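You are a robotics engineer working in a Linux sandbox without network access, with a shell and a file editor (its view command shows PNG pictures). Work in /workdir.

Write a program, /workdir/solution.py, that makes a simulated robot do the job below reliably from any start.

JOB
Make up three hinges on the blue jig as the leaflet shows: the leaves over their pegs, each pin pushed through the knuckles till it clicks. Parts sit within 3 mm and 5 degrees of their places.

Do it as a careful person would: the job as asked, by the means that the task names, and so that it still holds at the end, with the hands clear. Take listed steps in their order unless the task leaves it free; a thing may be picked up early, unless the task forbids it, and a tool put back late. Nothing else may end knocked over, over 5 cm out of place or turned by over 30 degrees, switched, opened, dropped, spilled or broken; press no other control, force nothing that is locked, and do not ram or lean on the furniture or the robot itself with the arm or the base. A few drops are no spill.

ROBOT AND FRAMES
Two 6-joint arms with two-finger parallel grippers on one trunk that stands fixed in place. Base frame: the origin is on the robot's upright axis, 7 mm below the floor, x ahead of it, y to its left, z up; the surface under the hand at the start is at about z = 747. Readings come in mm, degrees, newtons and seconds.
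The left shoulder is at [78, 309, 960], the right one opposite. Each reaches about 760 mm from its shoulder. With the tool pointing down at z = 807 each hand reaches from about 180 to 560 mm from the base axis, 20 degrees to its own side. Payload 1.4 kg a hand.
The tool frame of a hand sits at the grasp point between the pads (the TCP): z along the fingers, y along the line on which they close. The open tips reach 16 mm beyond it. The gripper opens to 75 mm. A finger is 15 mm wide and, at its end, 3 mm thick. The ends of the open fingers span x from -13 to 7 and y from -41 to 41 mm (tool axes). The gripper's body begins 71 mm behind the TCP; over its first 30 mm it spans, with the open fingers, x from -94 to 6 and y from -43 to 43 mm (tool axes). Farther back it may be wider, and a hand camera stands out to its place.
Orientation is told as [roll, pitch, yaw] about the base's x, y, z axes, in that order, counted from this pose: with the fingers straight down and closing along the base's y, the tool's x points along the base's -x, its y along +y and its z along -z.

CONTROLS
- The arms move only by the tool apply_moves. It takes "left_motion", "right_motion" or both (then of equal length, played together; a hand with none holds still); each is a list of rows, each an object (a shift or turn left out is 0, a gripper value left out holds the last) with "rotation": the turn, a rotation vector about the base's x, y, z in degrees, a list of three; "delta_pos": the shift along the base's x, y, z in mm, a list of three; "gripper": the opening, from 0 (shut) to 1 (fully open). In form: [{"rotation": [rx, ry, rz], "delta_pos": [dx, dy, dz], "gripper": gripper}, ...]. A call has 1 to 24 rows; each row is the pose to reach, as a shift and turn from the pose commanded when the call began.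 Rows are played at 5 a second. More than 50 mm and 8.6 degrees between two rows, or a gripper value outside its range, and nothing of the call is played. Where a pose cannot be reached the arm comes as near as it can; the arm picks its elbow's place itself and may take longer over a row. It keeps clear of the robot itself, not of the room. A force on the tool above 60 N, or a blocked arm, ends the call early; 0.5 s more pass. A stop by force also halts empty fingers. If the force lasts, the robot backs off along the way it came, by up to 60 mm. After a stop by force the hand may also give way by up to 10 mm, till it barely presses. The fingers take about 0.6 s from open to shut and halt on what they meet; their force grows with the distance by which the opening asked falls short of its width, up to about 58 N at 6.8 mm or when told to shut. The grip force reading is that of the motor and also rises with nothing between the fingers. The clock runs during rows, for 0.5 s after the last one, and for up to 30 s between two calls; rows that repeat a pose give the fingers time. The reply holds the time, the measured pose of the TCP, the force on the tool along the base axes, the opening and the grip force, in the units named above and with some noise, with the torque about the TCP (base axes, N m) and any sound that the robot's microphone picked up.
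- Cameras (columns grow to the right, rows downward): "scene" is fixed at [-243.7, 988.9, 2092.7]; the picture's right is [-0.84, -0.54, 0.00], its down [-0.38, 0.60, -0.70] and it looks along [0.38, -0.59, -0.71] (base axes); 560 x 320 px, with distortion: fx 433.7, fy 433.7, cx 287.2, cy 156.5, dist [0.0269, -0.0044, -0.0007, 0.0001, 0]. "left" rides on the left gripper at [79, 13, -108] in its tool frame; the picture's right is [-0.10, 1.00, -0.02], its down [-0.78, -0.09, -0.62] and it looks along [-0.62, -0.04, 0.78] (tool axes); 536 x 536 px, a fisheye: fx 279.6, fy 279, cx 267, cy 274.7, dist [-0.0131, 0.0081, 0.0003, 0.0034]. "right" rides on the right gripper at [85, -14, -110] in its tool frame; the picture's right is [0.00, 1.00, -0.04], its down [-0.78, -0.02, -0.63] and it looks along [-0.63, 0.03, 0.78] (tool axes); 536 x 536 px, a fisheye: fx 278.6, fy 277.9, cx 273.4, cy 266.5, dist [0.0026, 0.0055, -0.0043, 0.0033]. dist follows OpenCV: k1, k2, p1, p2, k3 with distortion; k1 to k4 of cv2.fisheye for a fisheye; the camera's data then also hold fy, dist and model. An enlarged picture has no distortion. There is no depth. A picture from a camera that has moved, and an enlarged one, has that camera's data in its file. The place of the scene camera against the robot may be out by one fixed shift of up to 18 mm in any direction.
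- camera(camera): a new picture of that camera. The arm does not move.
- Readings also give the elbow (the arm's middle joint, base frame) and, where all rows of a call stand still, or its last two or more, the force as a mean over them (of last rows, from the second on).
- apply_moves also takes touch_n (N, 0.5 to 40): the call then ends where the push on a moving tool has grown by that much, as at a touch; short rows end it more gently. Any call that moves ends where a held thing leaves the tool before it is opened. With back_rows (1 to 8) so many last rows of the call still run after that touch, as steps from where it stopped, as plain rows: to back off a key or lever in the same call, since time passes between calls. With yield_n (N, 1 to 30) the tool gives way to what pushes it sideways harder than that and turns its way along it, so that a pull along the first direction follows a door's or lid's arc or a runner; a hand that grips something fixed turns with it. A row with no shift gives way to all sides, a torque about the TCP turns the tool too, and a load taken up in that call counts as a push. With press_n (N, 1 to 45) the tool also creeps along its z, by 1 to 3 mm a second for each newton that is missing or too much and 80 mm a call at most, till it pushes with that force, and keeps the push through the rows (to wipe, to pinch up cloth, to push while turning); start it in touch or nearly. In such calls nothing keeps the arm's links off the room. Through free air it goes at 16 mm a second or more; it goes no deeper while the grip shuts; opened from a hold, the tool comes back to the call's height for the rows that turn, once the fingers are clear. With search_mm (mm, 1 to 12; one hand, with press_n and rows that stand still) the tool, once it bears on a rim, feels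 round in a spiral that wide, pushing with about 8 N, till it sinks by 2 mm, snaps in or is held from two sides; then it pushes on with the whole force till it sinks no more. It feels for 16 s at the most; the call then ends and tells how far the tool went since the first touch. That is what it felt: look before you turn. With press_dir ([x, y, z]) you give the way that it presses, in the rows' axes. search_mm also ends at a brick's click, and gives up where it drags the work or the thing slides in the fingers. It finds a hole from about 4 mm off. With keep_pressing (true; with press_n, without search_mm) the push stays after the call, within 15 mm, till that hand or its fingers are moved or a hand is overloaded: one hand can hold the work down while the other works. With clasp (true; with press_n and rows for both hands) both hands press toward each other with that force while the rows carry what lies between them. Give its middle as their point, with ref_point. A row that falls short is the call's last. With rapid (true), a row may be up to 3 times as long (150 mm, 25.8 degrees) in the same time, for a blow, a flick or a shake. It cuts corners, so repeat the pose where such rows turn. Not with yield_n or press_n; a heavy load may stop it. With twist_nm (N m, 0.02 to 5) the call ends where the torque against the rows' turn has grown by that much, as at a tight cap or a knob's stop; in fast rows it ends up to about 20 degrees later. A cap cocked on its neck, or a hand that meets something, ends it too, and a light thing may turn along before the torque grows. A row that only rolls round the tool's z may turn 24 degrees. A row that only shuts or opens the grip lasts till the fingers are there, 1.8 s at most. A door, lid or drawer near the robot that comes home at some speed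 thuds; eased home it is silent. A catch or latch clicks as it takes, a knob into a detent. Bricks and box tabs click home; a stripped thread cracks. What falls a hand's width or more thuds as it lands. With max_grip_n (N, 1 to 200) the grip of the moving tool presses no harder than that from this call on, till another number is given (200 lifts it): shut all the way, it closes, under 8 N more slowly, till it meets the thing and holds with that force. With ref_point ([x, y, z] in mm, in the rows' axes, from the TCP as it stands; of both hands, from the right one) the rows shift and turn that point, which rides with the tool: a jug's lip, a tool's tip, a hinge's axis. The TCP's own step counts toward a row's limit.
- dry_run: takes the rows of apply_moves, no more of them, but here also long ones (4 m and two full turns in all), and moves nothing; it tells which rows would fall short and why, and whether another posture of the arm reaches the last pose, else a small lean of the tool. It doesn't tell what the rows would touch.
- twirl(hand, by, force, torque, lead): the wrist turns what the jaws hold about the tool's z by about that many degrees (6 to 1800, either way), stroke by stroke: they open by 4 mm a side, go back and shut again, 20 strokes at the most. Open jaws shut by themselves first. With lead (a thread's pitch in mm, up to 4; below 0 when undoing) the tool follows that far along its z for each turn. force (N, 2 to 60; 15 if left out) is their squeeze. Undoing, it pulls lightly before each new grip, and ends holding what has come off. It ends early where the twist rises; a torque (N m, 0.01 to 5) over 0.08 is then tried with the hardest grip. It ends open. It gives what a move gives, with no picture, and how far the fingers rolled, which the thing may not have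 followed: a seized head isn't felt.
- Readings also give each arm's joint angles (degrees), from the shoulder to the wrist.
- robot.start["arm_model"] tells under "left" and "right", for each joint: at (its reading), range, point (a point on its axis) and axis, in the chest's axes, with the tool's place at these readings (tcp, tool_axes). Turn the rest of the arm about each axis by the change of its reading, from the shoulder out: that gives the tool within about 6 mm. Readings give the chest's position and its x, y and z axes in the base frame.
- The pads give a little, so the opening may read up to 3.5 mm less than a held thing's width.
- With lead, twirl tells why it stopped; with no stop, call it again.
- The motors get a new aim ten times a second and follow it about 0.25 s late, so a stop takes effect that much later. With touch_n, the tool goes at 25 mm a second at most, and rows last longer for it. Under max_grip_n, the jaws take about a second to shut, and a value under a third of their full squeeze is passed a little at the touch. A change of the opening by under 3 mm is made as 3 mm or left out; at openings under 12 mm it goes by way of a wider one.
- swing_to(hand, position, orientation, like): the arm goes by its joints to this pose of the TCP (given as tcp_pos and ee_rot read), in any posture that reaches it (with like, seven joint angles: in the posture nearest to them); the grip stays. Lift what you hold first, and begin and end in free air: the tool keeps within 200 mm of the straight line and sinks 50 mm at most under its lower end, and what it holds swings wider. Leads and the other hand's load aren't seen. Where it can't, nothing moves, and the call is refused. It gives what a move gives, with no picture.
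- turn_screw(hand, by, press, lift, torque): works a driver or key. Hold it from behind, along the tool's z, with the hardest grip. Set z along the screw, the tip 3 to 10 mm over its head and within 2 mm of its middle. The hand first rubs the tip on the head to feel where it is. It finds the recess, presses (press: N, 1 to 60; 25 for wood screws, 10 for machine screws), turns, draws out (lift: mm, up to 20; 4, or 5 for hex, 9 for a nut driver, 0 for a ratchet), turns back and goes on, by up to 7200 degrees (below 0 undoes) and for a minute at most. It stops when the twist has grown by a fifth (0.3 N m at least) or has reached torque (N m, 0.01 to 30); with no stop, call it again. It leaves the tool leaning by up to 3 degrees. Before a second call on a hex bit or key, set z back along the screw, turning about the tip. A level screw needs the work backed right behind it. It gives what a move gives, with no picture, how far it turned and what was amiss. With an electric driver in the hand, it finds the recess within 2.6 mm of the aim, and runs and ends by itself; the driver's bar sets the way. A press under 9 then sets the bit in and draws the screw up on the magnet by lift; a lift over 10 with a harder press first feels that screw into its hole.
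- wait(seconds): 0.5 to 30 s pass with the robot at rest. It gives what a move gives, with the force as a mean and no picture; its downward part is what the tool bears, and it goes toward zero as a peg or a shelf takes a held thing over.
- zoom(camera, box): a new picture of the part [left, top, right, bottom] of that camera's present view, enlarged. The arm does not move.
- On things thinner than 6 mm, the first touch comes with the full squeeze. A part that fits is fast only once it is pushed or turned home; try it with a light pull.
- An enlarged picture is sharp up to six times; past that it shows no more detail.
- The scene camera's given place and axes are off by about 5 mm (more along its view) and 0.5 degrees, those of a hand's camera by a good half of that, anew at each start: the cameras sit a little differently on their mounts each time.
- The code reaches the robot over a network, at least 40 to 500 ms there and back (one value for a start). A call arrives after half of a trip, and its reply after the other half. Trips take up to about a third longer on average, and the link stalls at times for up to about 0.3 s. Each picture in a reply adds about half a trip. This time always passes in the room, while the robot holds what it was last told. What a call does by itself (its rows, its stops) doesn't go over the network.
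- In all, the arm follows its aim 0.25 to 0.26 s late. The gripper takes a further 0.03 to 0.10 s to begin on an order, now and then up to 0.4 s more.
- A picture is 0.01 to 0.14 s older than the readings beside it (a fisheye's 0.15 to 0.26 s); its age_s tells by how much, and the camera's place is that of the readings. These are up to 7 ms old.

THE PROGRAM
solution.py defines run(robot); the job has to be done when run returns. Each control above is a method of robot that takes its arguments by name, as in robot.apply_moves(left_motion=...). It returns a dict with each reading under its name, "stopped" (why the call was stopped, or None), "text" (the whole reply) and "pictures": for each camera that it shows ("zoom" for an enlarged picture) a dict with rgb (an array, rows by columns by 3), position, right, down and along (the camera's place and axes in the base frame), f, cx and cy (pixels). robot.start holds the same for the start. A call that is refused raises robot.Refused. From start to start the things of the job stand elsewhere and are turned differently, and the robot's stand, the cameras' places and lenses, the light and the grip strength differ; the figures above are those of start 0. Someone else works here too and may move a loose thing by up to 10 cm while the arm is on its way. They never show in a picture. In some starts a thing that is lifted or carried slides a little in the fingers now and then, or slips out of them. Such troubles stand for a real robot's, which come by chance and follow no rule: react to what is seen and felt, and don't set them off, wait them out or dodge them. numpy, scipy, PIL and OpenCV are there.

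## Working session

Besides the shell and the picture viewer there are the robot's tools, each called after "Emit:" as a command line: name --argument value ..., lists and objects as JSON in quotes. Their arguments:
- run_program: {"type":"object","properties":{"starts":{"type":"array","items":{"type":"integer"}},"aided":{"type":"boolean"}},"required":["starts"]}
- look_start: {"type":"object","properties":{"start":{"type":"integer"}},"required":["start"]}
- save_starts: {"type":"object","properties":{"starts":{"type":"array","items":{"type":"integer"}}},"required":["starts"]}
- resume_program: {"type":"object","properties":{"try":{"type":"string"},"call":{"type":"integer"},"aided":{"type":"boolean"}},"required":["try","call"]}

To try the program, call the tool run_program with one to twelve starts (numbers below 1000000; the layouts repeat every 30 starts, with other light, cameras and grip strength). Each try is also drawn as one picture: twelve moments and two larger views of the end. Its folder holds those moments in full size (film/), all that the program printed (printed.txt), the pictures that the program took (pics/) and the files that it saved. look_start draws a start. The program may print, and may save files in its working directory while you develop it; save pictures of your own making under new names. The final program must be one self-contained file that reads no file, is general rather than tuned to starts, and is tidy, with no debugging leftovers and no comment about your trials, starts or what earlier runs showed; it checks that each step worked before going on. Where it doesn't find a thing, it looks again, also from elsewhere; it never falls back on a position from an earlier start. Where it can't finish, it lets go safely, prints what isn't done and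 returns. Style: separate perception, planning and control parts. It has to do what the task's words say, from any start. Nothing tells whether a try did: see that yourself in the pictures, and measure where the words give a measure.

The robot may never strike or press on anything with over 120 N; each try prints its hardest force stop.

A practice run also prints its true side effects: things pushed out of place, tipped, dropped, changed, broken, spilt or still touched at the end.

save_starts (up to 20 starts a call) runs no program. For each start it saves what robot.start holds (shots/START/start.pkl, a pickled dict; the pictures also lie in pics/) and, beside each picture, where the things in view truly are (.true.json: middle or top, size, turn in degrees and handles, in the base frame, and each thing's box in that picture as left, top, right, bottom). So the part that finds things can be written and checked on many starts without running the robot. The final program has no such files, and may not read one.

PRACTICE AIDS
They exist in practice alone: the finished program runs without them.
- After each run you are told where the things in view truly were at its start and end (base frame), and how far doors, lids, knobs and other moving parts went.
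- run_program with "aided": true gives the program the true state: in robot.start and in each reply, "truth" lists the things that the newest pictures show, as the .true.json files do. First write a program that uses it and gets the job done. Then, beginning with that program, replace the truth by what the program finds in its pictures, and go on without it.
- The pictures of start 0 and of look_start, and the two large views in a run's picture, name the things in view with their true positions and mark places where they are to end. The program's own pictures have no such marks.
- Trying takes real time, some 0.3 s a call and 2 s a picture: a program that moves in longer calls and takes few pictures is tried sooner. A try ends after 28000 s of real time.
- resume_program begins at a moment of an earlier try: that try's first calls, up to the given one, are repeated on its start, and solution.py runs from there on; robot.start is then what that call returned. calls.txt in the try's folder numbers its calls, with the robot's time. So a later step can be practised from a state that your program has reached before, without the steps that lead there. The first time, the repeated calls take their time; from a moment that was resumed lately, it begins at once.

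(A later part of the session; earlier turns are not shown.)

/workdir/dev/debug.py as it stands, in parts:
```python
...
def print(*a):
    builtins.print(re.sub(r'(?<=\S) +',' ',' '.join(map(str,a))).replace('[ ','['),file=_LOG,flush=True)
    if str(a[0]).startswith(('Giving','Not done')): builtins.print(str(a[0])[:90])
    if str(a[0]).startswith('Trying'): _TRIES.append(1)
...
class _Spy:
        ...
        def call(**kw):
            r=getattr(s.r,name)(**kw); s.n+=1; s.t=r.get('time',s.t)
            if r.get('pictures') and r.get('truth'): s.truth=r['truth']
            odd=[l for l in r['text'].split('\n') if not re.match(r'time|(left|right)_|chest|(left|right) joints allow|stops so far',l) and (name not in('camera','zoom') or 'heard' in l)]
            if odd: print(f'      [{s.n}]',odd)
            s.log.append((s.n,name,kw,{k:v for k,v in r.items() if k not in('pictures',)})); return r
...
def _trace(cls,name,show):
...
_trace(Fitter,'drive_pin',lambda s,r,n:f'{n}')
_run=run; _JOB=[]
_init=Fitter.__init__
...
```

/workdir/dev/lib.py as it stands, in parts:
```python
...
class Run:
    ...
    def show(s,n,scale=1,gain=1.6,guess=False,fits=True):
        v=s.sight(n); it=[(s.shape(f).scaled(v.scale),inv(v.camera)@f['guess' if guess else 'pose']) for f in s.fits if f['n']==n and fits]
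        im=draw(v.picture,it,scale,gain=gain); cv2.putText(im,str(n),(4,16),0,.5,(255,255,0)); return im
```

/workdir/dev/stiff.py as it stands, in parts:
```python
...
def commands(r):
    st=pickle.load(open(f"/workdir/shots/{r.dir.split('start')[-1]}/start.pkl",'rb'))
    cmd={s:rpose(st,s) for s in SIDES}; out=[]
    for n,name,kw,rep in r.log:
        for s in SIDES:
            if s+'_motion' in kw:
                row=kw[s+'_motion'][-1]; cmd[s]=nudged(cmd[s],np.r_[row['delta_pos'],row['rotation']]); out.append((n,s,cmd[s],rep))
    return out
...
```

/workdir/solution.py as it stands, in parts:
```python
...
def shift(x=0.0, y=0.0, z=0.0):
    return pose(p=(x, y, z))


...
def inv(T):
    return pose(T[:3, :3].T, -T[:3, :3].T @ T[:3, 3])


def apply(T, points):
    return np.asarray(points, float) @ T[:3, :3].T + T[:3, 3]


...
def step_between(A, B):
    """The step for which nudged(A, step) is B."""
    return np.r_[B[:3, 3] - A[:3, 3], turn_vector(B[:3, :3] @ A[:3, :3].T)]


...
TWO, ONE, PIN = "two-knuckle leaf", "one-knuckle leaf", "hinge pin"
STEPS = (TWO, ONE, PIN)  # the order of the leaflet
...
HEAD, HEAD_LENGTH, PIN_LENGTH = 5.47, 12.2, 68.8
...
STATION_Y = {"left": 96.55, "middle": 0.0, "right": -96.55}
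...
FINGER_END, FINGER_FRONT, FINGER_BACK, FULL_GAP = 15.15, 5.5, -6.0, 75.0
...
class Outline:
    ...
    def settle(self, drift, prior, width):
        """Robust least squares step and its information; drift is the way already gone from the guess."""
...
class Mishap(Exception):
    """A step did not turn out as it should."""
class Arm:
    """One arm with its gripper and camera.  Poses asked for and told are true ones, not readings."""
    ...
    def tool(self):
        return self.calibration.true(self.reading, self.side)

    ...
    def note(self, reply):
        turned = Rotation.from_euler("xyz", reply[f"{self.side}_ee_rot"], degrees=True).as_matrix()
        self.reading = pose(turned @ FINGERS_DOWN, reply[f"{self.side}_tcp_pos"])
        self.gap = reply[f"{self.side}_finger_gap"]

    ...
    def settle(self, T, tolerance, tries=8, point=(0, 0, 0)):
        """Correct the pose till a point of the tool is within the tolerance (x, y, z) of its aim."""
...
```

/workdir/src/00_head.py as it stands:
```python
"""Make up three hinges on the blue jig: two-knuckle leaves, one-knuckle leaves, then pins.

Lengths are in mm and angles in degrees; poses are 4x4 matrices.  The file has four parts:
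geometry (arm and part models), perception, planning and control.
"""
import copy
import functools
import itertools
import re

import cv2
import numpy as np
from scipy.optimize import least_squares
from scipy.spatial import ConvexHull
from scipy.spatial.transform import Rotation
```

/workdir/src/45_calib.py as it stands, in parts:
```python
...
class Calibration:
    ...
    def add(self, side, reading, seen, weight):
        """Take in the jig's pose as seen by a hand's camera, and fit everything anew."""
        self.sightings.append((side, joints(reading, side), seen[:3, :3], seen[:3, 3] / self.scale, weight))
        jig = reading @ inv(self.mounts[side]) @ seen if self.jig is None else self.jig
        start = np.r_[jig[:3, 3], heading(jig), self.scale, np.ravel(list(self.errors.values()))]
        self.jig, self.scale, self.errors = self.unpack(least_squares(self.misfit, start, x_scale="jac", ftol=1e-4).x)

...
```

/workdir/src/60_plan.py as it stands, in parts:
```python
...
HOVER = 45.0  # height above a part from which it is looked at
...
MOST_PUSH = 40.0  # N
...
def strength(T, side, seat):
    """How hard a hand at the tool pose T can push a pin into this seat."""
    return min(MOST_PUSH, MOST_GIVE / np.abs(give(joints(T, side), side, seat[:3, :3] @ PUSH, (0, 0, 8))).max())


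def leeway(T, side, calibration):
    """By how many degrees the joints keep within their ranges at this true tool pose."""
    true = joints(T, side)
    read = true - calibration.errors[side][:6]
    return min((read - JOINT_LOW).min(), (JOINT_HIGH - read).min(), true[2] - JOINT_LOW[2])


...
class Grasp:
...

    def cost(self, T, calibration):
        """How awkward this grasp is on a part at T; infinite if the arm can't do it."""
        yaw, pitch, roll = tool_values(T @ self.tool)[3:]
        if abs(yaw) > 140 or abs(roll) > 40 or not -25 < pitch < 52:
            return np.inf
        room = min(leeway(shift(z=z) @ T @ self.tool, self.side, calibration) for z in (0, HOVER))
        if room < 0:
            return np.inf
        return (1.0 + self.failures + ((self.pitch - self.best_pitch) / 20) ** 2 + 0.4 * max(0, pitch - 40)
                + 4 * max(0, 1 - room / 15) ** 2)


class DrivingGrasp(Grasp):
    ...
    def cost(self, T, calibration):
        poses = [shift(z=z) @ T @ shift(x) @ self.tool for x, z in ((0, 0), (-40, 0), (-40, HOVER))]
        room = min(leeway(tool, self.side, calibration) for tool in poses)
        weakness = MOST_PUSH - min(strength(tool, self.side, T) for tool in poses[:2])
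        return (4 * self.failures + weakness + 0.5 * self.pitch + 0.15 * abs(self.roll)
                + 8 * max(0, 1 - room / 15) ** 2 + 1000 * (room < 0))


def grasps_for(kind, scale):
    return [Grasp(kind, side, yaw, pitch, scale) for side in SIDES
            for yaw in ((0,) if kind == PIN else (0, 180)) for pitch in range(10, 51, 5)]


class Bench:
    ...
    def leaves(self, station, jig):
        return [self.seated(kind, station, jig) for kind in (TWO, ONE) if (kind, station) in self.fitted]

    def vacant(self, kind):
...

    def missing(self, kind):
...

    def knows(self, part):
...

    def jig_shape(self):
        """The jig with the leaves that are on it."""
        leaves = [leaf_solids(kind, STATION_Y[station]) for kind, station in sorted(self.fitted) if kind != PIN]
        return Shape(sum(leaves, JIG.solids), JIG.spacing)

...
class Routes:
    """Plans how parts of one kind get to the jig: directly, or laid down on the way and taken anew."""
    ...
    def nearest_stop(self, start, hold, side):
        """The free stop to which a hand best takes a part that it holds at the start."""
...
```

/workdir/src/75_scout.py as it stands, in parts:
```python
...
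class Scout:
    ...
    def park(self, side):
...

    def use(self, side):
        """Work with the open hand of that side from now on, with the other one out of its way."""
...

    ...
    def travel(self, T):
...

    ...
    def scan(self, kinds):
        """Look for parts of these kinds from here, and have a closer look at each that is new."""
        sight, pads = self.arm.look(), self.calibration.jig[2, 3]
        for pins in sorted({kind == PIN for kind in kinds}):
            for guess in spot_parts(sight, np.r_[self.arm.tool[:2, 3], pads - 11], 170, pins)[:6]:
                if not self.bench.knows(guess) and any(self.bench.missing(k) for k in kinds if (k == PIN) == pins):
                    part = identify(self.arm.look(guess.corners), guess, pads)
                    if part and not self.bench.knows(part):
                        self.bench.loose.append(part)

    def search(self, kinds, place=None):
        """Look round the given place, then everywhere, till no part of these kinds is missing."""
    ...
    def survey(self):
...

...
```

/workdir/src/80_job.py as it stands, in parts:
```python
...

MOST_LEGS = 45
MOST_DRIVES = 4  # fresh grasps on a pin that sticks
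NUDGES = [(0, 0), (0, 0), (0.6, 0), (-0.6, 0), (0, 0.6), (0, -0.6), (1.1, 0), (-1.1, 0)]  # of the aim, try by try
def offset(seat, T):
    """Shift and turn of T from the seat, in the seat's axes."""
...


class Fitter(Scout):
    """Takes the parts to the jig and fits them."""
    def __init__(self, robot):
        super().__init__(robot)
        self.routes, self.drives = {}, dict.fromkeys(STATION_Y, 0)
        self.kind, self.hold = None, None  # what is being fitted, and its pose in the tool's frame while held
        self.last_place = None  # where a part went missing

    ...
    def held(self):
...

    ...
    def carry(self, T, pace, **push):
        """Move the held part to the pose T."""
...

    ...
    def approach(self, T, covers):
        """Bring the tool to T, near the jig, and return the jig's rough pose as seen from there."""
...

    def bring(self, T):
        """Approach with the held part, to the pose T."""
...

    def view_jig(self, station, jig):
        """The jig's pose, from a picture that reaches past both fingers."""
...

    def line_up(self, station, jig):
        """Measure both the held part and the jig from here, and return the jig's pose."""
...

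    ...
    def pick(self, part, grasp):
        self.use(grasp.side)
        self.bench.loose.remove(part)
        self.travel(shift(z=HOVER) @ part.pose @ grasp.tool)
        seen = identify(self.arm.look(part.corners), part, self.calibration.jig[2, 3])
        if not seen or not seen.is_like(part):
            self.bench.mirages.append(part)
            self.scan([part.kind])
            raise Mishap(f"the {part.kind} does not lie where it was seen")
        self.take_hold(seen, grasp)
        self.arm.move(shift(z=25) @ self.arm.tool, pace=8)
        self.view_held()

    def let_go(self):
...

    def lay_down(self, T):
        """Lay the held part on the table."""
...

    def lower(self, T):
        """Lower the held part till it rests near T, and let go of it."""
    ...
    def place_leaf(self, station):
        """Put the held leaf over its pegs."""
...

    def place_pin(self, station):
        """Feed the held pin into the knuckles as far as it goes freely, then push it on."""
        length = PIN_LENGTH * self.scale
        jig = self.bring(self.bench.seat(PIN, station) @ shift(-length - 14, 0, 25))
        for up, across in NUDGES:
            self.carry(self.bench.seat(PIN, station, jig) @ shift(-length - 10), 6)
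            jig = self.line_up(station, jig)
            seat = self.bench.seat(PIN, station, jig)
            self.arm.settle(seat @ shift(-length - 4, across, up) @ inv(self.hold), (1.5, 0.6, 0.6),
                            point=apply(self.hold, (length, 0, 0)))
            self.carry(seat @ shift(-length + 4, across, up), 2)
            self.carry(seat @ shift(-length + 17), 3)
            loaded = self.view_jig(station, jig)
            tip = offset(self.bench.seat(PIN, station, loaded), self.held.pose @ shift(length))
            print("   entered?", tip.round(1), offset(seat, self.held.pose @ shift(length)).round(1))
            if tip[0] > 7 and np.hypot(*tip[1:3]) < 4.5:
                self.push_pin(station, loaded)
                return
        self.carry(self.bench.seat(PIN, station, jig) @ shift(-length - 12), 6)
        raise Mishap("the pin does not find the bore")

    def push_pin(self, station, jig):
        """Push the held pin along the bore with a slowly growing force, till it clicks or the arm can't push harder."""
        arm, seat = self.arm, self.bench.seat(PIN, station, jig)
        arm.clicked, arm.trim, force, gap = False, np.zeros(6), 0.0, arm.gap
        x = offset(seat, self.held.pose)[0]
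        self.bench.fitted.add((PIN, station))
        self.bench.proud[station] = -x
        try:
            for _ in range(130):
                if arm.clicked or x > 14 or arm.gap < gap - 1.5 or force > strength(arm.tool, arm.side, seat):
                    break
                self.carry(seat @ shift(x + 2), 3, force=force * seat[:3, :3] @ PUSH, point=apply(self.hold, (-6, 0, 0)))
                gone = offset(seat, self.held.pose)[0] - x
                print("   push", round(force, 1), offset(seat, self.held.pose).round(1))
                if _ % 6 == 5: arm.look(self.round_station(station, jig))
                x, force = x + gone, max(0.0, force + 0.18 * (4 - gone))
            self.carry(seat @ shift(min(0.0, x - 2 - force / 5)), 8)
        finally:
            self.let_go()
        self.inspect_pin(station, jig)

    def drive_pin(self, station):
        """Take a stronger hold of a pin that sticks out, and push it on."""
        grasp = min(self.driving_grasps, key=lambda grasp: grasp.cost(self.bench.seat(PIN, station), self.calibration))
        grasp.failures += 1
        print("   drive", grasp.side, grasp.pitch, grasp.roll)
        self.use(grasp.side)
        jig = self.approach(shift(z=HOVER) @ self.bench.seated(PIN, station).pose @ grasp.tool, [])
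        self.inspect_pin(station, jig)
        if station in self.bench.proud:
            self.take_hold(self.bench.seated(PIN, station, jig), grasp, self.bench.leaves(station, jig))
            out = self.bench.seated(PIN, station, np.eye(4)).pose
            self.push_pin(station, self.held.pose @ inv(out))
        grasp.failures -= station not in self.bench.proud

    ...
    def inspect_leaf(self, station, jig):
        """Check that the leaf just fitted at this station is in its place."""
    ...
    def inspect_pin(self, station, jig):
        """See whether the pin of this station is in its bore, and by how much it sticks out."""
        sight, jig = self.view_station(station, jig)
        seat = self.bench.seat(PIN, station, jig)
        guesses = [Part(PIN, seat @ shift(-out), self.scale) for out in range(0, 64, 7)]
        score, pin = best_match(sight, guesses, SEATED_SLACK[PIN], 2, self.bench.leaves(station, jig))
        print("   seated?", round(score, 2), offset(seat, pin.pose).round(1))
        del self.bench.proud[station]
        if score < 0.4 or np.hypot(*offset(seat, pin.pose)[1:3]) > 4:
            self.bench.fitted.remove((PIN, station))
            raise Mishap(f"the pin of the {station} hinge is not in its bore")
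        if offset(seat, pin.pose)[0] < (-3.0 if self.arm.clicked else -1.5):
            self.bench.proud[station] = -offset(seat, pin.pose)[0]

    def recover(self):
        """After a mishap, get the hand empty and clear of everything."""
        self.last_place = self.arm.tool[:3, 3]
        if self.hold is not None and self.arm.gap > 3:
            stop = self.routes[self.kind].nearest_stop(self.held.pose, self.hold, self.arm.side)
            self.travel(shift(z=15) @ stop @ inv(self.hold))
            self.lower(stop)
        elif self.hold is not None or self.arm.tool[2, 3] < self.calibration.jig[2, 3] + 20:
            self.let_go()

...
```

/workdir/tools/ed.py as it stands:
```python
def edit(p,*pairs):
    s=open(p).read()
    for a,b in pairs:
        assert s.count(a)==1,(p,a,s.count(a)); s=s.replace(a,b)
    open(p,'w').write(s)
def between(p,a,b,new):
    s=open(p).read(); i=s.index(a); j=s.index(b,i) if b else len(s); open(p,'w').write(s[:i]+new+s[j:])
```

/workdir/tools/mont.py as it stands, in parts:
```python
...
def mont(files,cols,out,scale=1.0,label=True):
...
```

```bash
cd /workdir && grep scan runs/015_start4/dev.txt | cut -c1-220; grep -h "drive [lr]" runs/015_start*/dev.txt | tr -d '\n'; echo; grep -h "entered" runs/015_start*/dev.txt | awk '{print $2,$3,$4,"/",$8}' | tr '\n' '|'; echo; for s in 10 3 9 5 14; do grep -h "fine" runs/015_start$s/dev.txt | awk '{printf "%s %s %s %s| ", $2,$3,$4,$5}'; echo; done; grep -h -A3 "place_leaf\|place_pin" runs/015_start*/dev.txt | grep -c . ; grep -h "seated" runs/015_start*/dev.txt | awk '{printf "%s ", $2}'
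```

```text
[41-47] 71s scan right one[40 -354 -11 -1 0 0] one[40 -282 -12 -1 0 0] one[40 -210 -13 -1 0 0] one[143 -247 -18 37 27 92] h36 h34 h36 h38 h38 h44 h35 h39 h29 h49 h33 h37 h31 h54
[49-54] 84s scan right hin[-100 -227 -8 0 -1 0] hin[-100 -269 -7 0 -1 0] hin[-100 -310 -7 0 -1 0] h33 h59 h33 h60 h32 h32 h30 h60 h29 h35 h35 h57 h27 h61
[57-60] 106s scan left two[44 205 -13 0 0 5] two[48 353 -12 0 0 0] two[29 276 -13 0 0 16] t83 t84 t76
   drive left 25 0   drive left 20 -30   drive left 20 0   drive right 20 0   drive right 20 30   drive left 20 0   drive left 25 0   drive left 20 -30   drive left 20 0
[15.8 -0.4 -0.1 / [15.5|[15.4 0.1 0.2 / [15.5|[13.3 -0.4 -0.2 / [13.9|[14.2 0. -0.5 / [15.8|[15.8 0. -0.8 / [15.8|[15.8 -0. 0.4 / [17.1|[12.4 0. 0.9 / ]|[14.9 0.2 -0.9 / [16.|[14.1 0.1 -1.6 / [15.9|[10.7 0.5 -0.9 / [13.4|[16.7 0.3 -0.2 / ]|[15.4 0.3 0.2 / ]|[1.3 -3.4 -4.9 / [2.2|[7.7 1.4 -5.4 / [9.1|[14.9 -0.2 0.3 / ]|[13. -0.5 0.2 / ]|[14.1 -0.8 -0.7 / ]|
0.71 [0.38 -0.56 -0.28| 0.78 [0.45 -0.19 -0.04| 0.64 [0.2 0.35 0.5| 0.74 [0.51 -0.27 -0.42| 0.79 [0.19 -0.27 0.14| 0.83 [0.6 -0.17 -0.6| 0.63 [0.28 -0.17 0.3| 0.0 [0. 0. -0.| 0.72 [-0.13 0.01 -0.36| 
0.75 [-0. -0.37 -0.25| 0.73 [0.18 -0.3 -0.25| 0.78 [0.23 -0.22 -0.18| 0.8 [-0. -0.38 0.04| 0.77 [0.32 -0.04 -0.22| 0.82 [0.26 -0.07 -0.52| 0.0 [-0. 0. 0.| 0.67 [-0.59 -0.24 -0.16| 0.67 [-0.47 -0.23 -0.56| 
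0.71 [-0.2 -0.28 -0.22| 0.77 [0.81 -0.39 -0.37| 0.78 [0.64 -0.4 -0.32| 0.78 [0.58 -0.47 -0.3| 0.77 [0.52 -0.47 -0.22| 0.76 [0.45 -0.46 -0.22| 0.72 [-0.28 -0.3 0.29| 0.79 [0.44 -0.29 -0.28| 0.8 [0.13 -0.29 -0.12| 0.78 [0.7 0.18 -0.4| 0.61 [0.37 -0.55 0.25| 0.5 [-0.09 -0.43 0.47| 0.7 [0.31 -0.94 0.56| 0.62 [0.17 0.04 0.96| 0.64 [0.04 -0.13 -0.05| 
0.77 [0.21 -0.33 -0.37| 0.74 [0.35 -0.39 -0.21| 0.78 [0.56 -0.22 -0.05| 0.7 [0.27 -0.23 -0.01| 0.82 [0.2 -0.24 -0.28| 0.68 [0.89 0.07 -0.35| 0.72 [0.86 0.19 -0.44| 0.73 [0.54 0.18 0.9| 0.61 [-0.1 -0.22 -0.17| 0.55 [0.05 -0.45 -0.22| 
0.82 [0.03 -0.27 -0.03| 0.74 [0.42 -0.38 -0.25| 0.73 [0.8 -0.45 -0.01| 0.78 [-0.03 -0.2 -0.13| 0.69 [0.06 -0.25 -0.24| 0.76 [0.27 0.04 -0.39| 0.67 [-0.15 -0.76 -0.27| 0.0 [0.28 0.08 0.26| 0.0 [0. 0. -0.| 
230
0.8 0.89 0.8 0.73 0.74 0.75 0.66 0.6 0.68 0.64 0.77 0.79 0.66 0.65 0.75 0.84 0.79 0.76 0.73 0.7 0.63 0.71 0.71 0.74 0.72 0.69 0.79 0.81 0.85 0.7 0.74 0.71 0.66 0.72 0.72 0.84 0.63 0.72 0.6 0.83 0.89 0.83 0.78 0.71 0.85 0.82 0.82 0.63 0.83 0.61 0.71 0.73 0.55 0.82 0.79 0.82 0.72 0.72 0.65 0.65 0.78 0.67 0.64 0.85 0.75 0.67 0.77 0.69 
```

```bash
cd /workdir && sed -n '/^\[135-135/,/pick hin/p' runs/015_start10/dev.txt | grep -v "^   " | cut -c1-150; cat > /tmp/a.py <<'E'
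exec(open('/workdir/dev/lib.py').read())
r=Run('015_start10'); ns=[n for n in sorted(r.sights) if 136<=n<=146 or 231<=n<=262]
mont([r.show(n,0.6,1.3) for n in ns],6,'/tmp/m.png')
E
python3 /tmp/a.py
```

```text
[135-135] 201s place_leaf two middle 
Trying again: stopped in row 7 (left hand): the held thing left the tool; the commanded pose is now the measured one
[139-140] 206s scan left two[16 156 -18 -1 -9 -27] t69 t68
[141-149] 220s pick two left p30 at [16 156 -18 -1 -9 -27] gap-width -1.0 hold [-0.9 0.1 0.5 0. 0.2 0. ] t77 t81 t80
[150-163] 237s place_leaf two middle j65 t83 j62 j64 j76 t80
[164-171] 250s pick one left p20 at [58 395 -11 0 1 -16] gap-width -0.8 hold [-0.1 -0.3 0.1 -0.9 0.1 -0.2] o85 o87 o81
[172-186] 269s place_leaf one left j64 o77 j65 j74 j75 o73
[187-203] 297s pick one right p30 at [58 -192 -11 0 0 -10] gap-width -1.0 hold [-0.3 -0.2 -1.2 0.6 0.2 -0.1] o88 o88 o87
[204-220] 317s place_leaf one right j67 o83 j61 j79 j82 o74
[221-229] 328s pick one right p35 at [44 -350 -10 0 0 0] gap-width -0.8 hold [0.8 -0.4 0.5 -0.2 -0.1 0.3] o89 o92 o88
[230-230] 332s place_leaf one middle 
Trying again: stopped in row 9 (right hand): the held thing left the tool; the commanded pose is now the measured one
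[234-235] 337s scan right one[29 -232 -8 15 0 1] o82
[236-254] 360s pick one right p30 at [29 -232 -8 15 0 1] gap-width 8.5 hold None o84 o84 o11
Trying again: the one-knuckle leaf has moved
[258-259] 366s scan right one[33 -217 -12 0 0 -9] o89
[260-268] 377s pick one right p25 at [33 -217 -12 0 0 -9] gap-width -0.8 hold [0.1 -0.4 0.2 -0.2 -0.1 0. ] o89 o88 o87
[269-284] 397s place_leaf one middle j70 o78 j65 j83 j77 o75
[285-293] 410s pick hin right p15 at [-99 -269 -8 0 0 0] gap-width -1.5 hold [0.8 -0. -2.2 0.1 0.1 -0.1] h79 h77 h86
```

View /tmp/m.png

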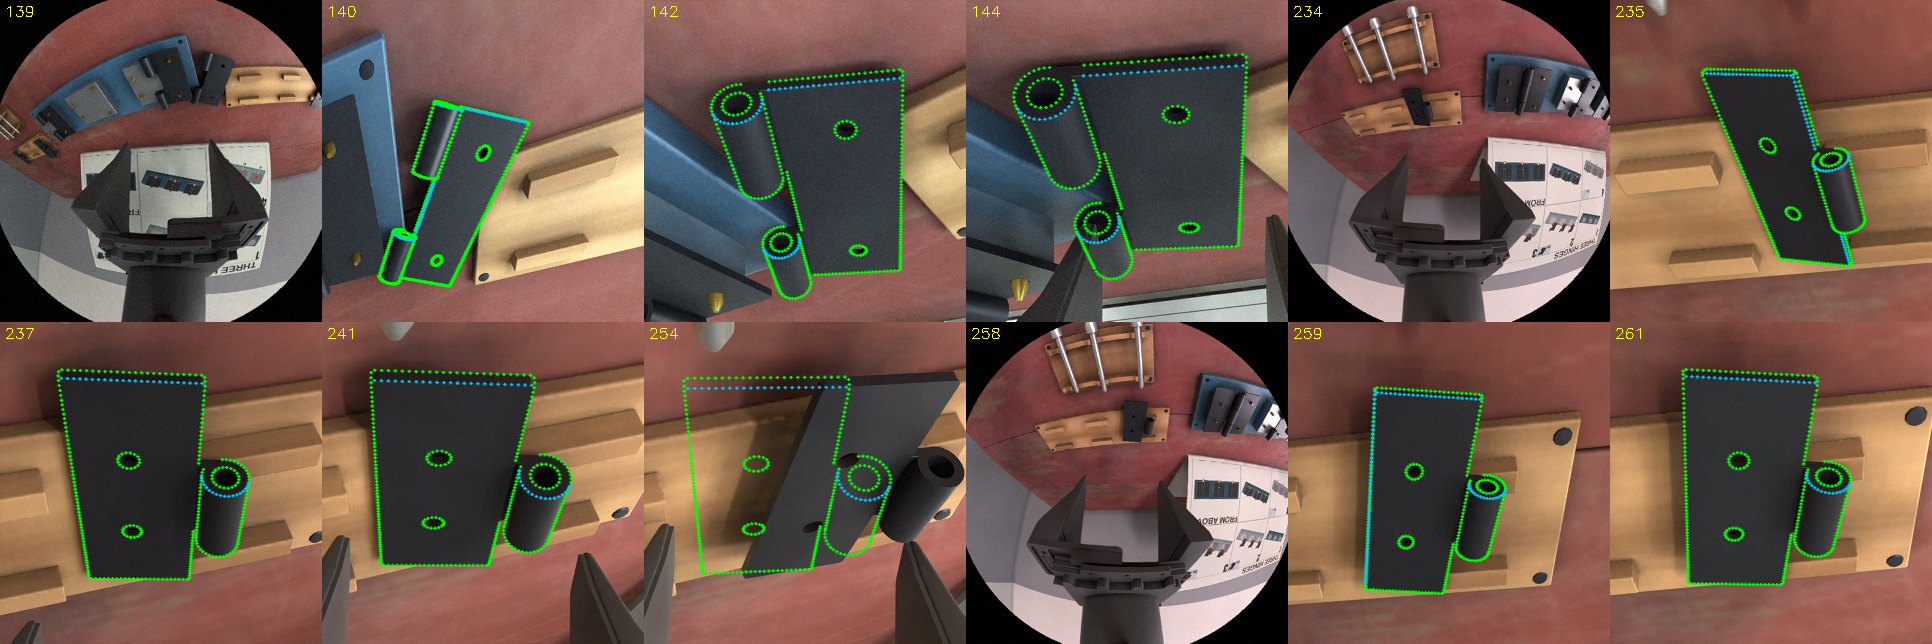

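```bash
cd /workdir && python3 - <<'E'
exec(open('tools/ed.py').read())
P='src/60_plan.py'; J='src/80_job.py'; S='src/75_scout.py'
between(P,'    def cost(self, T, calibration):\n        poses','\n\ndef grasps_for','''    def cost_to_push(self, seat, need, calibration):
        """How awkward this grasp is for pushing a pin into the seat with the needed force."""
        poses = [shift(z=z) @ seat @ shift(x) @ self.tool for x, z in ((0, 0), (-45, 0), (-45, HOVER))]
        room = min(leeway(T, self.side, calibration) for T in poses)
        lack = max(0.0, need - min(strength(T, self.side, seat) for T in poses[:2]))
        return (2 * self.failures + lack + 0.1 * self.pitch + 0.05 * abs(self.roll)
                + 4 * max(0, 1 - room / 15) ** 2 + 1000 * (room < 0))
''')
edit(P,('''    def jig_shape(self):''','''    def note(self, part):
        """Take note of a part that has been found, be it loose or a pin that sticks in a hinge."""
        for station in self.vacant(PIN) if part.kind == PIN else ():
            tip = apply(inv(self.seat(PIN, station)) @ part.pose, (PIN_LENGTH * part.scale, 0, 0))
            if 3 < tip[0] < 85 and np.hypot(*tip[1:]) < 5 and len(self.leaves(station, None)) == 2:
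                self.fitted.add((PIN, station))
                self.proud[station] = PIN_LENGTH * part.scale - tip[0]
                return
        self.loose.append(part)

    def jig_shape(self):'''))
edit(S,('''                        self.bench.loose.append(part)''','''                        self.bench.note(part)'''),
('''if part and not self.bench.knows(part):''','''if part and not self.bench.knows(part) and self.bench.missing(part.kind):'''))
between(J,'    def place_pin(','    def push_pin(','''    def place_pin(self, station):
        before = shift(-PIN_LENGTH * self.scale - 14)
        jig = self.bring(shift(z=25) @ self.bench.seat(PIN, station) @ before)
        try:
            jig = self.feed_pin(station, jig)
        except Mishap:
            self.carry(self.bench.seat(PIN, station, jig) @ before, 6)
            raise
        self.push_pin(station, jig)

    def feed_pin(self, station, jig):
        """Feed the tip of the held pin into the first knuckle, and return the jig's pose as seen from there."""
        length = PIN_LENGTH * self.scale
        for up, across in NUDGES:
            self.carry(self.bench.seat(PIN, station, jig) @ shift(-length - 10), 6)
            jig = self.line_up(station, jig)
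            seat = self.bench.seat(PIN, station, jig)
            self.arm.settle(seat @ shift(-length - 4, across, up) @ inv(self.hold), (1.5, 0.6, 0.6),
                            point=apply(self.hold, (length, 0, 0)))
            self.carry(seat @ shift(-length + 4, across, up), 2)
            self.carry(seat @ shift(-length + 17), 3)
            loaded = self.view_jig(station, jig)
            tip = offset(self.bench.seat(PIN, station, loaded), self.held.pose @ shift(length))
            print("   entered?", tip.round(1), offset(seat, self.held.pose @ shift(length)).round(1))
            if tip[0] > 7 and np.hypot(*tip[1:3]) < 3.5:
                return loaded
        raise Mishap("the pin does not find the bore")

''')
edit(J,('''        self.routes, self.drives = {}, dict.fromkeys(STATION_Y, 0)
''','''        self.routes = {}
        self.drives, self.withstood = dict.fromkeys(STATION_Y, 0), dict.fromkeys(STATION_Y, 0.0)
        self.unchecked = []  # stations that a mishap may have disturbed
        self.dead_ends = 0
'''),
('''            self.carry(seat @ shift(min(0.0, x - 2 - force / 5)), 8)
        finally:
''','''            self.carry(seat @ shift(min(0.0, x - 2 - force / 5)), 8)
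        finally:
            self.withstood[station] = max(force, self.withstood[station])
'''),
('''        grasp = min(self.driving_grasps, key=lambda grasp: grasp.cost(self.bench.seat(PIN, station), self.calibration))
''','''        seat, need = self.bench.seat(PIN, station), min(MOST_PUSH, self.withstood[station] + 10)
        grasp = min(self.driving_grasps, key=lambda grasp: grasp.cost_to_push(seat, need, self.calibration))
'''),
('''        self.use(grasp.side)
        jig = self.approach(''','''        self.use(grasp.side)
        self.arm.clicked = False
        jig = self.approach('''),
('range(0, 64, 7)','range(0, 71, 7)'),
('''        del self.bench.proud[station]
''','''        self.bench.proud.pop(station, None)
'''),
('''MOST_LEGS = 45
''','''MOST_LEGS, MOST_DEAD_ENDS = 60, 2
'''))
between(J,'    def recover(',None,'''    def review(self, station):
        """Go and check again a part that was fitted before."""
        seat = self.bench.seat(TWO, station)
        grasp = min(self.routes[TWO].grasps, key=lambda grasp: grasp.cost(seat, self.calibration))
        self.use(grasp.side)
        jig = self.approach(seat @ shift(-15, 0, HOVER) @ grasp.tool, [])
        if self.kind == PIN:
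            self.inspect_pin(station, jig)
        else:
            self.bench.fitted.remove((self.kind, station))
            self.inspect_leaf(station, jig)

    def recover(self):
        """After a mishap, get the hand empty and clear of everything."""
        if self.hold is not None and self.arm.gap > 3:
            stop = self.routes[self.kind].nearest_stop(self.held.pose, self.hold, self.arm.side)
            self.travel(shift(z=15) @ stop @ inv(self.hold))
            self.lower(stop)
        elif self.hold is not None or self.arm.tool[2, 3] < self.calibration.jig[2, 3] + 20:
            self.let_go()

    # ----- the steps of the leaflet

    def next_leg(self):
        """Move one part of the present kind onward."""
        self.search([self.kind], self.last_place)
        leg = self.routes[self.kind].next_leg()
        if leg is None:
            self.dead_ends += 1
            self.bench.doubt(self.kind)
            return
        part, station, grasp, stop = leg
        self.pick(part, grasp)
        if stop is not None:
            self.lay_down(stop)
        elif self.kind == PIN:
            self.place_pin(station)
        else:
            self.place_leaf(station)

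    def advance(self):
        """Do the next thing that the present step needs; False if there is none."""
        self.recover()
        sticking = [station for station in self.bench.proud if self.drives[station] < MOST_DRIVES]
        if sticking:
            self.drives[sticking[0]] += 1
            self.drive_pin(sticking[0])
        elif self.bench.vacant(self.kind) and self.dead_ends <= MOST_DEAD_ENDS:
            self.next_leg()
        elif self.unchecked:
            self.review(self.unchecked.pop())
        else:
            return False
        return True

    def do_step(self, kind):
        """Fit all three parts of one kind."""
        self.kind, self.dead_ends, self.last_place = kind, 0, None
        self.routes[kind] = Routes(kind, self.bench)
        for _ in range(MOST_LEGS):
            try:
                if not self.advance():
                    break
            except Mishap as mishap:
                print(f"Trying again: {mishap}")
                self.last_place = self.arm.tool[:3, 3]
                self.unchecked = [station for station in STATION_Y if (kind, station) in self.bench.fitted]
        if self.bench.vacant(kind):
            raise Mishap(f"not every {kind} could be fitted")

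    def withdraw(self):
        """Put down what is held and take both hands away."""
        for action in (self.recover, lambda: self.park("left"), lambda: self.park("right")):
            with contextlib.suppress(Mishap):
                action()


def run(robot):
    fitter = Fitter(robot)
    try:
        fitter.survey()
        for kind in STEPS:
            fitter.do_step(kind)
    except Mishap as mishap:
        print(f"Giving up: {mishap}")
    fitter.withdraw()
    for kind in STEPS:
        for station in fitter.bench.vacant(kind):
            print(f"Not done: the {kind} of the {station} hinge")
    for station, out in fitter.bench.proud.items():
        print(f"Not done: the pin of the {station} hinge sticks out by {out:.0f} mm")
''')
edit(J,('MOST_LEGS, MOST_DEAD_ENDS = 60, 2','MOST_LEGS, MOST_DEAD_ENDS = 30, 2'))
edit(P,('''    def jig_shape(self):''','''    def doubt(self, kind):
        """Forget the loose parts of this kind, so that they are looked for anew."""
        self.mirages += [part for part in self.loose if part.kind == kind]
        self.loose = [part for part in self.loose if part.kind != kind]

    def jig_shape(self):'''))
edit('src/00_head.py',('import copy','import contextlib\nimport copy'))
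open('dev/inject.py','w').write('''

# ---------------- fault injection (development only)
_rng=[None]; _left={TWO:2,ONE:2,PIN:2}
_play=Arm.play
def _play2(self,commands):
    job=_JOB[0] if _JOB else None
    if _rng[0] is None: _rng[0]=np.random.default_rng(int(abs(self.lens.rgb.sum()))%100000)
    if job and job.hold is not None and self.gap>3 and len(commands)>5 and np.linalg.norm((commands[-1]-self.command)[:2,3])>60 and _left[job.kind]>0 and not job.bench.proud and _rng[0].random()<0.6:
        _left[job.kind]-=1; k=_rng[0].integers(1,min(len(commands),22)-1); batch=commands[:k+2]
        steps=[step_between(self.command,T).tolist() for T in batch]
        rows=[{"delta_pos":s[:3],"rotation":s[3:],"gripper":0.0 if i<k else (self.gap+5)/FULL_GAP} for i,s in enumerate(steps)]
        self.note(self.call(self.robot.apply_moves,**{f"{self.side}_motion":rows})); self.command=batch[-1]
        _play(self,[self.command]*3)
        raise Mishap('INJECTED drop')
    _play(self,commands)
Arm.play=_play2
''')
edit('dev/debug.py',("_run=run;","_trace(Fitter,'review',lambda s,r,n:f'{n}')\n_run=run;"))
E
grep -n "jig" src/45_calib.py | head -5; cat tools/build.sh; tools/build.sh dev/debug.py dev/inject.py; tail -3 solution.py; sed -i 's/force > strength(arm.tool, arm.side, seat):/force > (strength(arm.tool, arm.side, seat) if self.drives[station] else 8):/; s/self.withstood\[station\] + 10/self.withstood[station] + 27/' solution.py; python3 -c "exec(open('solution.py').read())"; rm -f dev.txt
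```

```text
3:# under their load; sightings of the fixed jig tell by how much, and the parts' scale.
26:        self.jig, self.scale, self.sightings = None, USUAL_SCALE, []
40:        """Take in the jig's pose as seen by a hand's camera, and fit everything anew."""
42:        jig = reading @ inv(self.mounts[side]) @ seen if self.jig is None else self.jig
43:        start = np.r_[jig[:3, 3], heading(jig), self.scale, np.ravel(list(self.errors.values()))]
#!/bin/sh
# usage: build.sh [extra files]
cd /workdir; cat src/*.py "$@" > solution.py; python -c "import ast;ast.parse(open('solution.py').read())"
        raise Mishap('INJECTED drop')
    _play(self,commands)
Arm.play=_play2
```

Emit:
run_program --starts '[1,2,6,11,12,13,15,16]' --aided true

```text
start 1: the program ran to its end; ended at 701 s after 477 calls; force stops 0; side effects: none; picture: runs/016_start1/film.png
truly, at the start (base frame, mm): two-knuckle leaf middle [652.0, -389.0, 761.0], turned 87.0 degrees; one-knuckle leaf middle [645.0, -241.0, 761.0], turned -78.0 degrees; two-knuckle leaf middle [541.0, 267.0, 761.0], turned -78.0 degrees; one-knuckle leaf middle [658.0, -299.0, 761.0], turned -79.0 degrees; two-knuckle leaf middle [559.0, 209.0, 761.0], turned -79.0 degrees; one-knuckle leaf middle [525.0, 348.0, 761.0], turned 99.0 degrees; hinge pin middle [533.0, -267.0, 762.0], turned -78.0 degrees; hinge pin middle [542.0, -310.0, 762.0], turned -78.0 degrees; hinge pin middle [550.0, -352.0, 762.0], turned -78.0 degrees
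truly, at the end (base frame, mm): two-knuckle leaf middle [573.0, -116.0, 773.0], turned -78.0 degrees; one-knuckle leaf middle [571.0, -79.0, 761.0], turned 102.0 degrees; two-knuckle leaf middle [532.0, 84.0, 773.0], turned -78.0 degrees; one-knuckle leaf middle [579.0, -146.0, 773.0], turned -78.0 degrees; two-knuckle leaf middle [553.0, -16.0, 773.0], turned -78.0 degrees; one-knuckle leaf middle [539.0, 53.0, 773.0], turned -78.0 degrees; hinge pin middle [531.0, -268.0, 762.0], turned -78.0 degrees; hinge pin middle [541.0, -311.0, 762.0], turned -78.0 degrees; hinge pin middle [551.0, -353.0, 762.0], turned -78.0 degrees
Giving up: not every one-knuckle leaf could be fitted
Not done: the one-knuckle leaf of the middle hinge
Not done: the hinge pin of the left hinge
Not done: the hinge pin of the middle hinge
Not done: the hinge pin of the right hinge
retries 7

start 2: the program ran to its end; ended at 1405 s after 974 calls; force stops 0; side effects: none; picture: runs/016_start2/film.png
truly, at the start (base frame, mm): two-knuckle leaf middle [496.0, -286.0, 751.0], turned -107.0 degrees; one-knuckle leaf middle [585.0, 292.0, 751.0], turned -87.0 degrees; two-knuckle leaf middle [568.0, 213.0, 751.0], turned -99.0 degrees; one-knuckle leaf middle [485.0, -377.0, 751.0], turned -82.0 degrees; two-knuckle leaf middle [548.0, 145.0, 751.0], turned -92.0 degrees; one-knuckle leaf middle [468.0, -456.0, 751.0], turned -93.0 degrees; hinge pin middle [373.0, -285.0, 752.0], turned -99.0 degrees; hinge pin middle [367.0, -327.0, 752.0], turned -99.0 degrees; hinge pin middle [360.0, -370.0, 752.0], turned -99.0 degrees
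truly, at the end (base frame, mm): two-knuckle leaf middle [465.0, -156.0, 763.0], turned -99.0 degrees; one-knuckle leaf middle [491.0, 13.0, 763.0], turned -99.0 degrees; two-knuckle leaf middle [480.0, -57.0, 763.0], turned -99.0 degrees; one-knuckle leaf middle [476.0, -87.0, 763.0], turned -99.0 degrees; two-knuckle leaf middle [496.0, 43.0, 763.0], turned -99.0 degrees; one-knuckle leaf middle [460.0, -186.0, 763.0], turned -99.0 degrees; hinge pin middle [456.0, -170.0, 763.0], turned -100.0 degrees; hinge pin middle [471.0, -71.0, 763.0], turned -99.0 degrees; hinge pin middle [486.0, 29.0, 763.0], turned 82.0 degrees
retries 10

start 6: the program ran to its end; ended at 911 s after 528 calls; force stops 0; side effects: none; picture: runs/016_start6/film.png
truly, at the start (base frame, mm): two-knuckle leaf middle [523.0, 383.0, 761.0], turned -92.0 degrees; one-knuckle leaf middle [541.0, 298.0, 761.0], turned -82.0 degrees; two-knuckle leaf middle [581.0, -283.0, 761.0], turned 84.0 degrees; one-knuckle leaf middle [576.0, -358.0, 761.0], turned 91.0 degrees; two-knuckle leaf middle [560.0, -216.0, 761.0], turned 78.0 degrees; one-knuckle leaf middle [531.0, 231.0, 761.0], turned 101.0 degrees; hinge pin middle [450.0, -217.0, 762.0], turned -87.0 degrees; hinge pin middle [453.0, -260.0, 762.0], turned -87.0 degrees; hinge pin middle [455.0, -304.0, 762.0], turned -87.0 degrees
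truly, at the end (base frame, mm): two-knuckle leaf middle [509.0, 61.0, 761.0], turned 95.0 degrees; one-knuckle leaf middle [541.0, 298.0, 761.0], turned -82.0 degrees; two-knuckle leaf middle [512.0, -73.0, 774.0], turned -87.0 degrees; one-knuckle leaf middle [576.0, -358.0, 761.0], turned 91.0 degrees; two-knuckle leaf middle [500.0, 130.0, 774.0], turned -87.0 degrees; one-knuckle leaf middle [531.0, 231.0, 761.0], turned 101.0 degrees; hinge pin middle [450.0, -217.0, 762.0], turned -87.0 degrees; hinge pin middle [453.0, -260.0, 762.0], turned -87.0 degrees; hinge pin middle [455.0, -304.0, 762.0], turned -87.0 degrees
Giving up: not every two-knuckle leaf could be fitted
Not done: the two-knuckle leaf of the middle hinge
Not done: the one-knuckle leaf of the left hinge
Not done: the one-knuckle leaf of the middle hinge
Not done: the one-knuckle leaf of the right hinge
Not done: the hinge pin of the left hinge
Not done: the hinge pin of the middle hinge
Not done: the hinge pin of the right hinge
retries 7

start 11: the program ran to its end; ended at 2282 s after 1283 calls; force stops 1, the hardest at 67 N; side effects: none; picture: runs/016_start11/film.png
truly, at the start (base frame, mm): two-knuckle leaf middle [454.0, 476.0, 755.0], turned -60.0 degrees; one-knuckle leaf middle [596.0, -84.0, 755.0], turned -82.0 degrees; two-knuckle leaf middle [639.0, -233.0, 755.0], turned 88.0 degrees; one-knuckle leaf middle [455.0, 403.0, 755.0], turned -67.0 degrees; two-knuckle leaf middle [479.0, 339.0, 755.0], turned -76.0 degrees; one-knuckle leaf middle [601.0, -152.0, 755.0], turned 113.0 degrees; hinge pin middle [480.0, -125.0, 755.0], turned -76.0 degrees; hinge pin middle [490.0, -167.0, 755.0], turned -76.0 degrees; hinge pin middle [501.0, -208.0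, 755.0], turned -76.0 degrees
truly, at the end (base frame, mm): two-knuckle leaf middle [512.0, 29.0, 766.0], turned -76.0 degrees; one-knuckle leaf middle [596.0, -84.0, 755.0], turned -82.0 degrees; two-knuckle leaf middle [589.0, -195.0, 747.0], turned 102.0 degrees; one-knuckle leaf middle [455.0, 403.0, 755.0], turned -67.0 degrees; two-knuckle leaf middle [509.0, 168.0, 758.0], turned -76.0 degrees; one-knuckle leaf middle [601.0, -149.0, 755.0], turned 111.0 degrees; hinge pin middle [480.0, -125.0, 755.0], turned -76.0 degrees; hinge pin middle [490.0, -167.0, 755.0], turned -76.0 degrees; hinge pin middle [501.0, -208.0, 755.0], turned -76.0 degrees
Giving up: not every two-knuckle leaf could be fitted
Not done: the two-knuckle leaf of the left hinge
Not done: the two-knuckle leaf of the middle hinge
Not done: the one-knuckle leaf of the left hinge
Not done: the one-knuckle leaf of the middle hinge
Not done: the one-knuckle leaf of the right hinge
Not done: the hinge pin of the left hinge
Not done: the hinge pin of the middle hinge
Not done: the hinge pin of the right hinge
retries 25

start 12: the program ran to its end; ended at 261 s after 161 calls; force stops 0; side effects: none; picture: runs/016_start12/film.png
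truly, at the start (base frame, mm): two-knuckle leaf middle [534.0, 362.0, 757.0], turned -77.0 degrees; one-knuckle leaf middle [547.0, -234.0, 757.0], turned -88.0 degrees; two-knuckle leaf middle [528.0, 284.0, 757.0], turned -88.0 degrees; one-knuckle leaf middle [547.0, -296.0, 757.0], turned -97.0 degrees; two-knuckle leaf middle [531.0, 212.0, 757.0], turned -88.0 degrees; one-knuckle leaf middle [553.0, -378.0, 757.0], turned -88.0 degrees; hinge pin middle [433.0, -241.0, 758.0], turned -88.0 degrees; hinge pin middle [434.0, -285.0, 758.0], turned -88.0 degrees; hinge pin middle [436.0, -329.0, 758.0], turned -88.0 degrees
truly, at the end (base frame, mm): two-knuckle leaf middle [490.0, 105.0, 770.0], turned -88.0 degrees; one-knuckle leaf middle [547.0, -234.0, 757.0], turned -88.0 degrees; two-knuckle leaf middle [482.0, 154.0, 745.0], turned 69.0 degrees; one-knuckle leaf middle [547.0, -296.0, 757.0], turned -97.0 degrees; two-knuckle leaf middle [498.0, -99.0, 770.0], turned -88.0 degrees; one-knuckle leaf middle [553.0, -378.0, 757.0], turned -88.0 degrees; hinge pin middle [433.0, -241.0, 758.0], turned -88.0 degrees; hinge pin middle [434.0, -285.0, 758.0], turned -88.0 degrees; hinge pin middle [436.0, -329.0, 758.0], turned -88.0 degrees
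Giving up: not every two-knuckle leaf could be fitted
Not done: the two-knuckle leaf of the middle hinge
Not done: the one-knuckle leaf of the left hinge
Not done: the one-knuckle leaf of the middle hinge
Not done: the one-knuckle leaf of the right hinge
Not done: the hinge pin of the left hinge
Not done: the hinge pin of the middle hinge
Not done: the hinge pin of the right hinge
retries 2

start 13: the program ran to its end; ended at 437 s after 300 calls; force stops 0; side effects: none; picture: runs/016_start13/film.png
truly, at the start (base frame, mm): two-knuckle leaf middle [538.0, 346.0, 750.0], turned -86.0 degrees; one-knuckle leaf middle [569.0, -228.0, 750.0], turned -90.0 degrees; two-knuckle leaf middle [543.0, 274.0, 750.0], turned -86.0 degrees; one-knuckle leaf middle [582.0, -314.0, 750.0], turned -86.0 degrees; two-knuckle leaf middle [548.0, 202.0, 750.0], turned -86.0 degrees; one-knuckle leaf middle [586.0, -386.0, 750.0], turned -86.0 degrees; hinge pin middle [463.0, -254.0, 751.0], turned -86.0 degrees; hinge pin middle [465.0, -297.0, 751.0], turned -86.0 degrees; hinge pin middle [468.0, -341.0, 751.0], turned -86.0 degrees
truly, at the end (base frame, mm): two-knuckle leaf middle [523.0, -109.0, 763.0], turned -86.0 degrees; one-knuckle leaf middle [518.0, -39.0, 763.0], turned -86.0 degrees; two-knuckle leaf middle [510.0, 93.0, 763.0], turned -86.0 degrees; one-knuckle leaf middle [558.0, -252.0, 742.0], turned 106.0 degrees; two-knuckle leaf middle [516.0, -8.0, 763.0], turned -87.0 degrees; one-knuckle leaf middle [525.0, -140.0, 763.0], turned -86.0 degrees; hinge pin middle [463.0, -254.0, 751.0], turned -86.0 degrees; hinge pin middle [465.0, -297.0, 751.0], turned -86.0 degrees; hinge pin middle [468.0, -341.0, 751.0], turned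 -86.0 degrees
Giving up: not every one-knuckle leaf could be fitted
Not done: the one-knuckle leaf of the left hinge
Not done: the hinge pin of the left hinge
Not done: the hinge pin of the middle hinge
Not done: the hinge pin of the right hinge
retries 4

start 15: the program ran to its end; ended at 1588 s after 1268 calls; force stops 0; side effects: none; picture: runs/016_start15/film.png
truly, at the start (base frame, mm): two-knuckle leaf middle [635.0, -276.0, 759.0], turned 94.0 degrees; one-knuckle leaf middle [589.0, -132.0, 759.0], turned -76.0 degrees; two-knuckle leaf middle [465.0, 370.0, 759.0], turned -76.0 degrees; one-knuckle leaf middle [606.0, -202.0, 759.0], turned -76.0 degrees; two-knuckle leaf middle [475.0, 284.0, 759.0], turned -95.0 degrees; one-knuckle leaf middle [457.0, 431.0, 759.0], turned 110.0 degrees; hinge pin middle [479.0, -165.0, 759.0], turned -76.0 degrees; hinge pin middle [489.0, -205.0, 759.0], turned -76.0 degrees; hinge pin middle [499.0, -246.0, 759.0], turned -76.0 degrees
truly, at the end (base frame, mm): two-knuckle leaf middle [512.0, -8.0, 773.0], turned -76.0 degrees; one-knuckle leaf middle [589.0, -132.0, 759.0], turned -76.0 degrees; two-knuckle leaf middle [507.0, 27.0, 761.0], turned -76.0 degrees; one-knuckle leaf middle [606.0, -202.0, 759.0], turned -76.0 degrees; two-knuckle leaf middle [488.0, 88.0, 770.0], turned -76.0 degrees; one-knuckle leaf middle [457.0, 431.0, 759.0], turned 110.0 degrees; hinge pin middle [479.0, -165.0, 759.0], turned -76.0 degrees; hinge pin middle [489.0, -205.0, 759.0], turned -76.0 degrees; hinge pin middle [499.0, -246.0, 759.0], turned -76.0 degrees
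Giving up: not every two-knuckle leaf could be fitted
Not done: the two-knuckle leaf of the left hinge
Not done: the two-knuckle leaf of the right hinge
Not done: the one-knuckle leaf of the left hinge
Not done: the one-knuckle leaf of the middle hinge
Not done: the one-knuckle leaf of the right hinge
Not done: the hinge pin of the left hinge
Not done: the hinge pin of the middle hinge
Not done: the hinge pin of the right hinge
retries 28

start 16: the program ran to its end; ended at 444 s after 298 calls; force stops 0; side effects: none; picture: runs/016_start16/film.png
truly, at the start (base frame, mm): two-knuckle leaf middle [605.0, 328.0, 766.0], turned -97.0 degrees; one-knuckle leaf middle [545.0, -254.0, 766.0], turned -95.0 degrees; two-knuckle leaf middle [597.0, 256.0, 766.0], turned -97.0 degrees; one-knuckle leaf middle [534.0, -319.0, 766.0], turned -79.0 degrees; two-knuckle leaf middle [597.0, 174.0, 766.0], turned -94.0 degrees; one-knuckle leaf middle [516.0, -413.0, 766.0], turned -107.0 degrees; hinge pin middle [421.0, -249.0, 767.0], turned -97.0 degrees; hinge pin middle [416.0, -291.0, 767.0], turned -97.0 degrees; hinge pin middle [411.0, -333.0, 767.0], turned -97.0 degrees
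truly, at the end (base frame, mm): two-knuckle leaf middle [519.0, -16.0, 778.0], turned -97.0 degrees; one-knuckle leaf middle [516.0, -46.0, 778.0], turned -96.0 degrees; two-knuckle leaf middle [531.0, 83.0, 778.0], turned -97.0 degrees; one-knuckle leaf middle [523.0, -218.0, 759.0], turned -93.0 degrees; two-knuckle leaf middle [508.0, -116.0, 778.0], turned -97.0 degrees; one-knuckle leaf middle [487.0, -284.0, 754.0], turned 153.0 degrees; hinge pin middle [421.0, -249.0, 767.0], turned -97.0 degrees; hinge pin middle [414.0, -291.0, 767.0], turned -97.0 degrees; hinge pin middle [411.0, -333.0, 767.0], turned -97.0 degrees
Giving up: not every one-knuckle leaf could be fitted
Not done: the one-knuckle leaf of the left hinge
Not done: the one-knuckle leaf of the right hinge
Not done: the hinge pin of the left hinge
Not done: the hinge pin of the middle hinge
Not done: the hinge pin of the right hinge
retries 5
```

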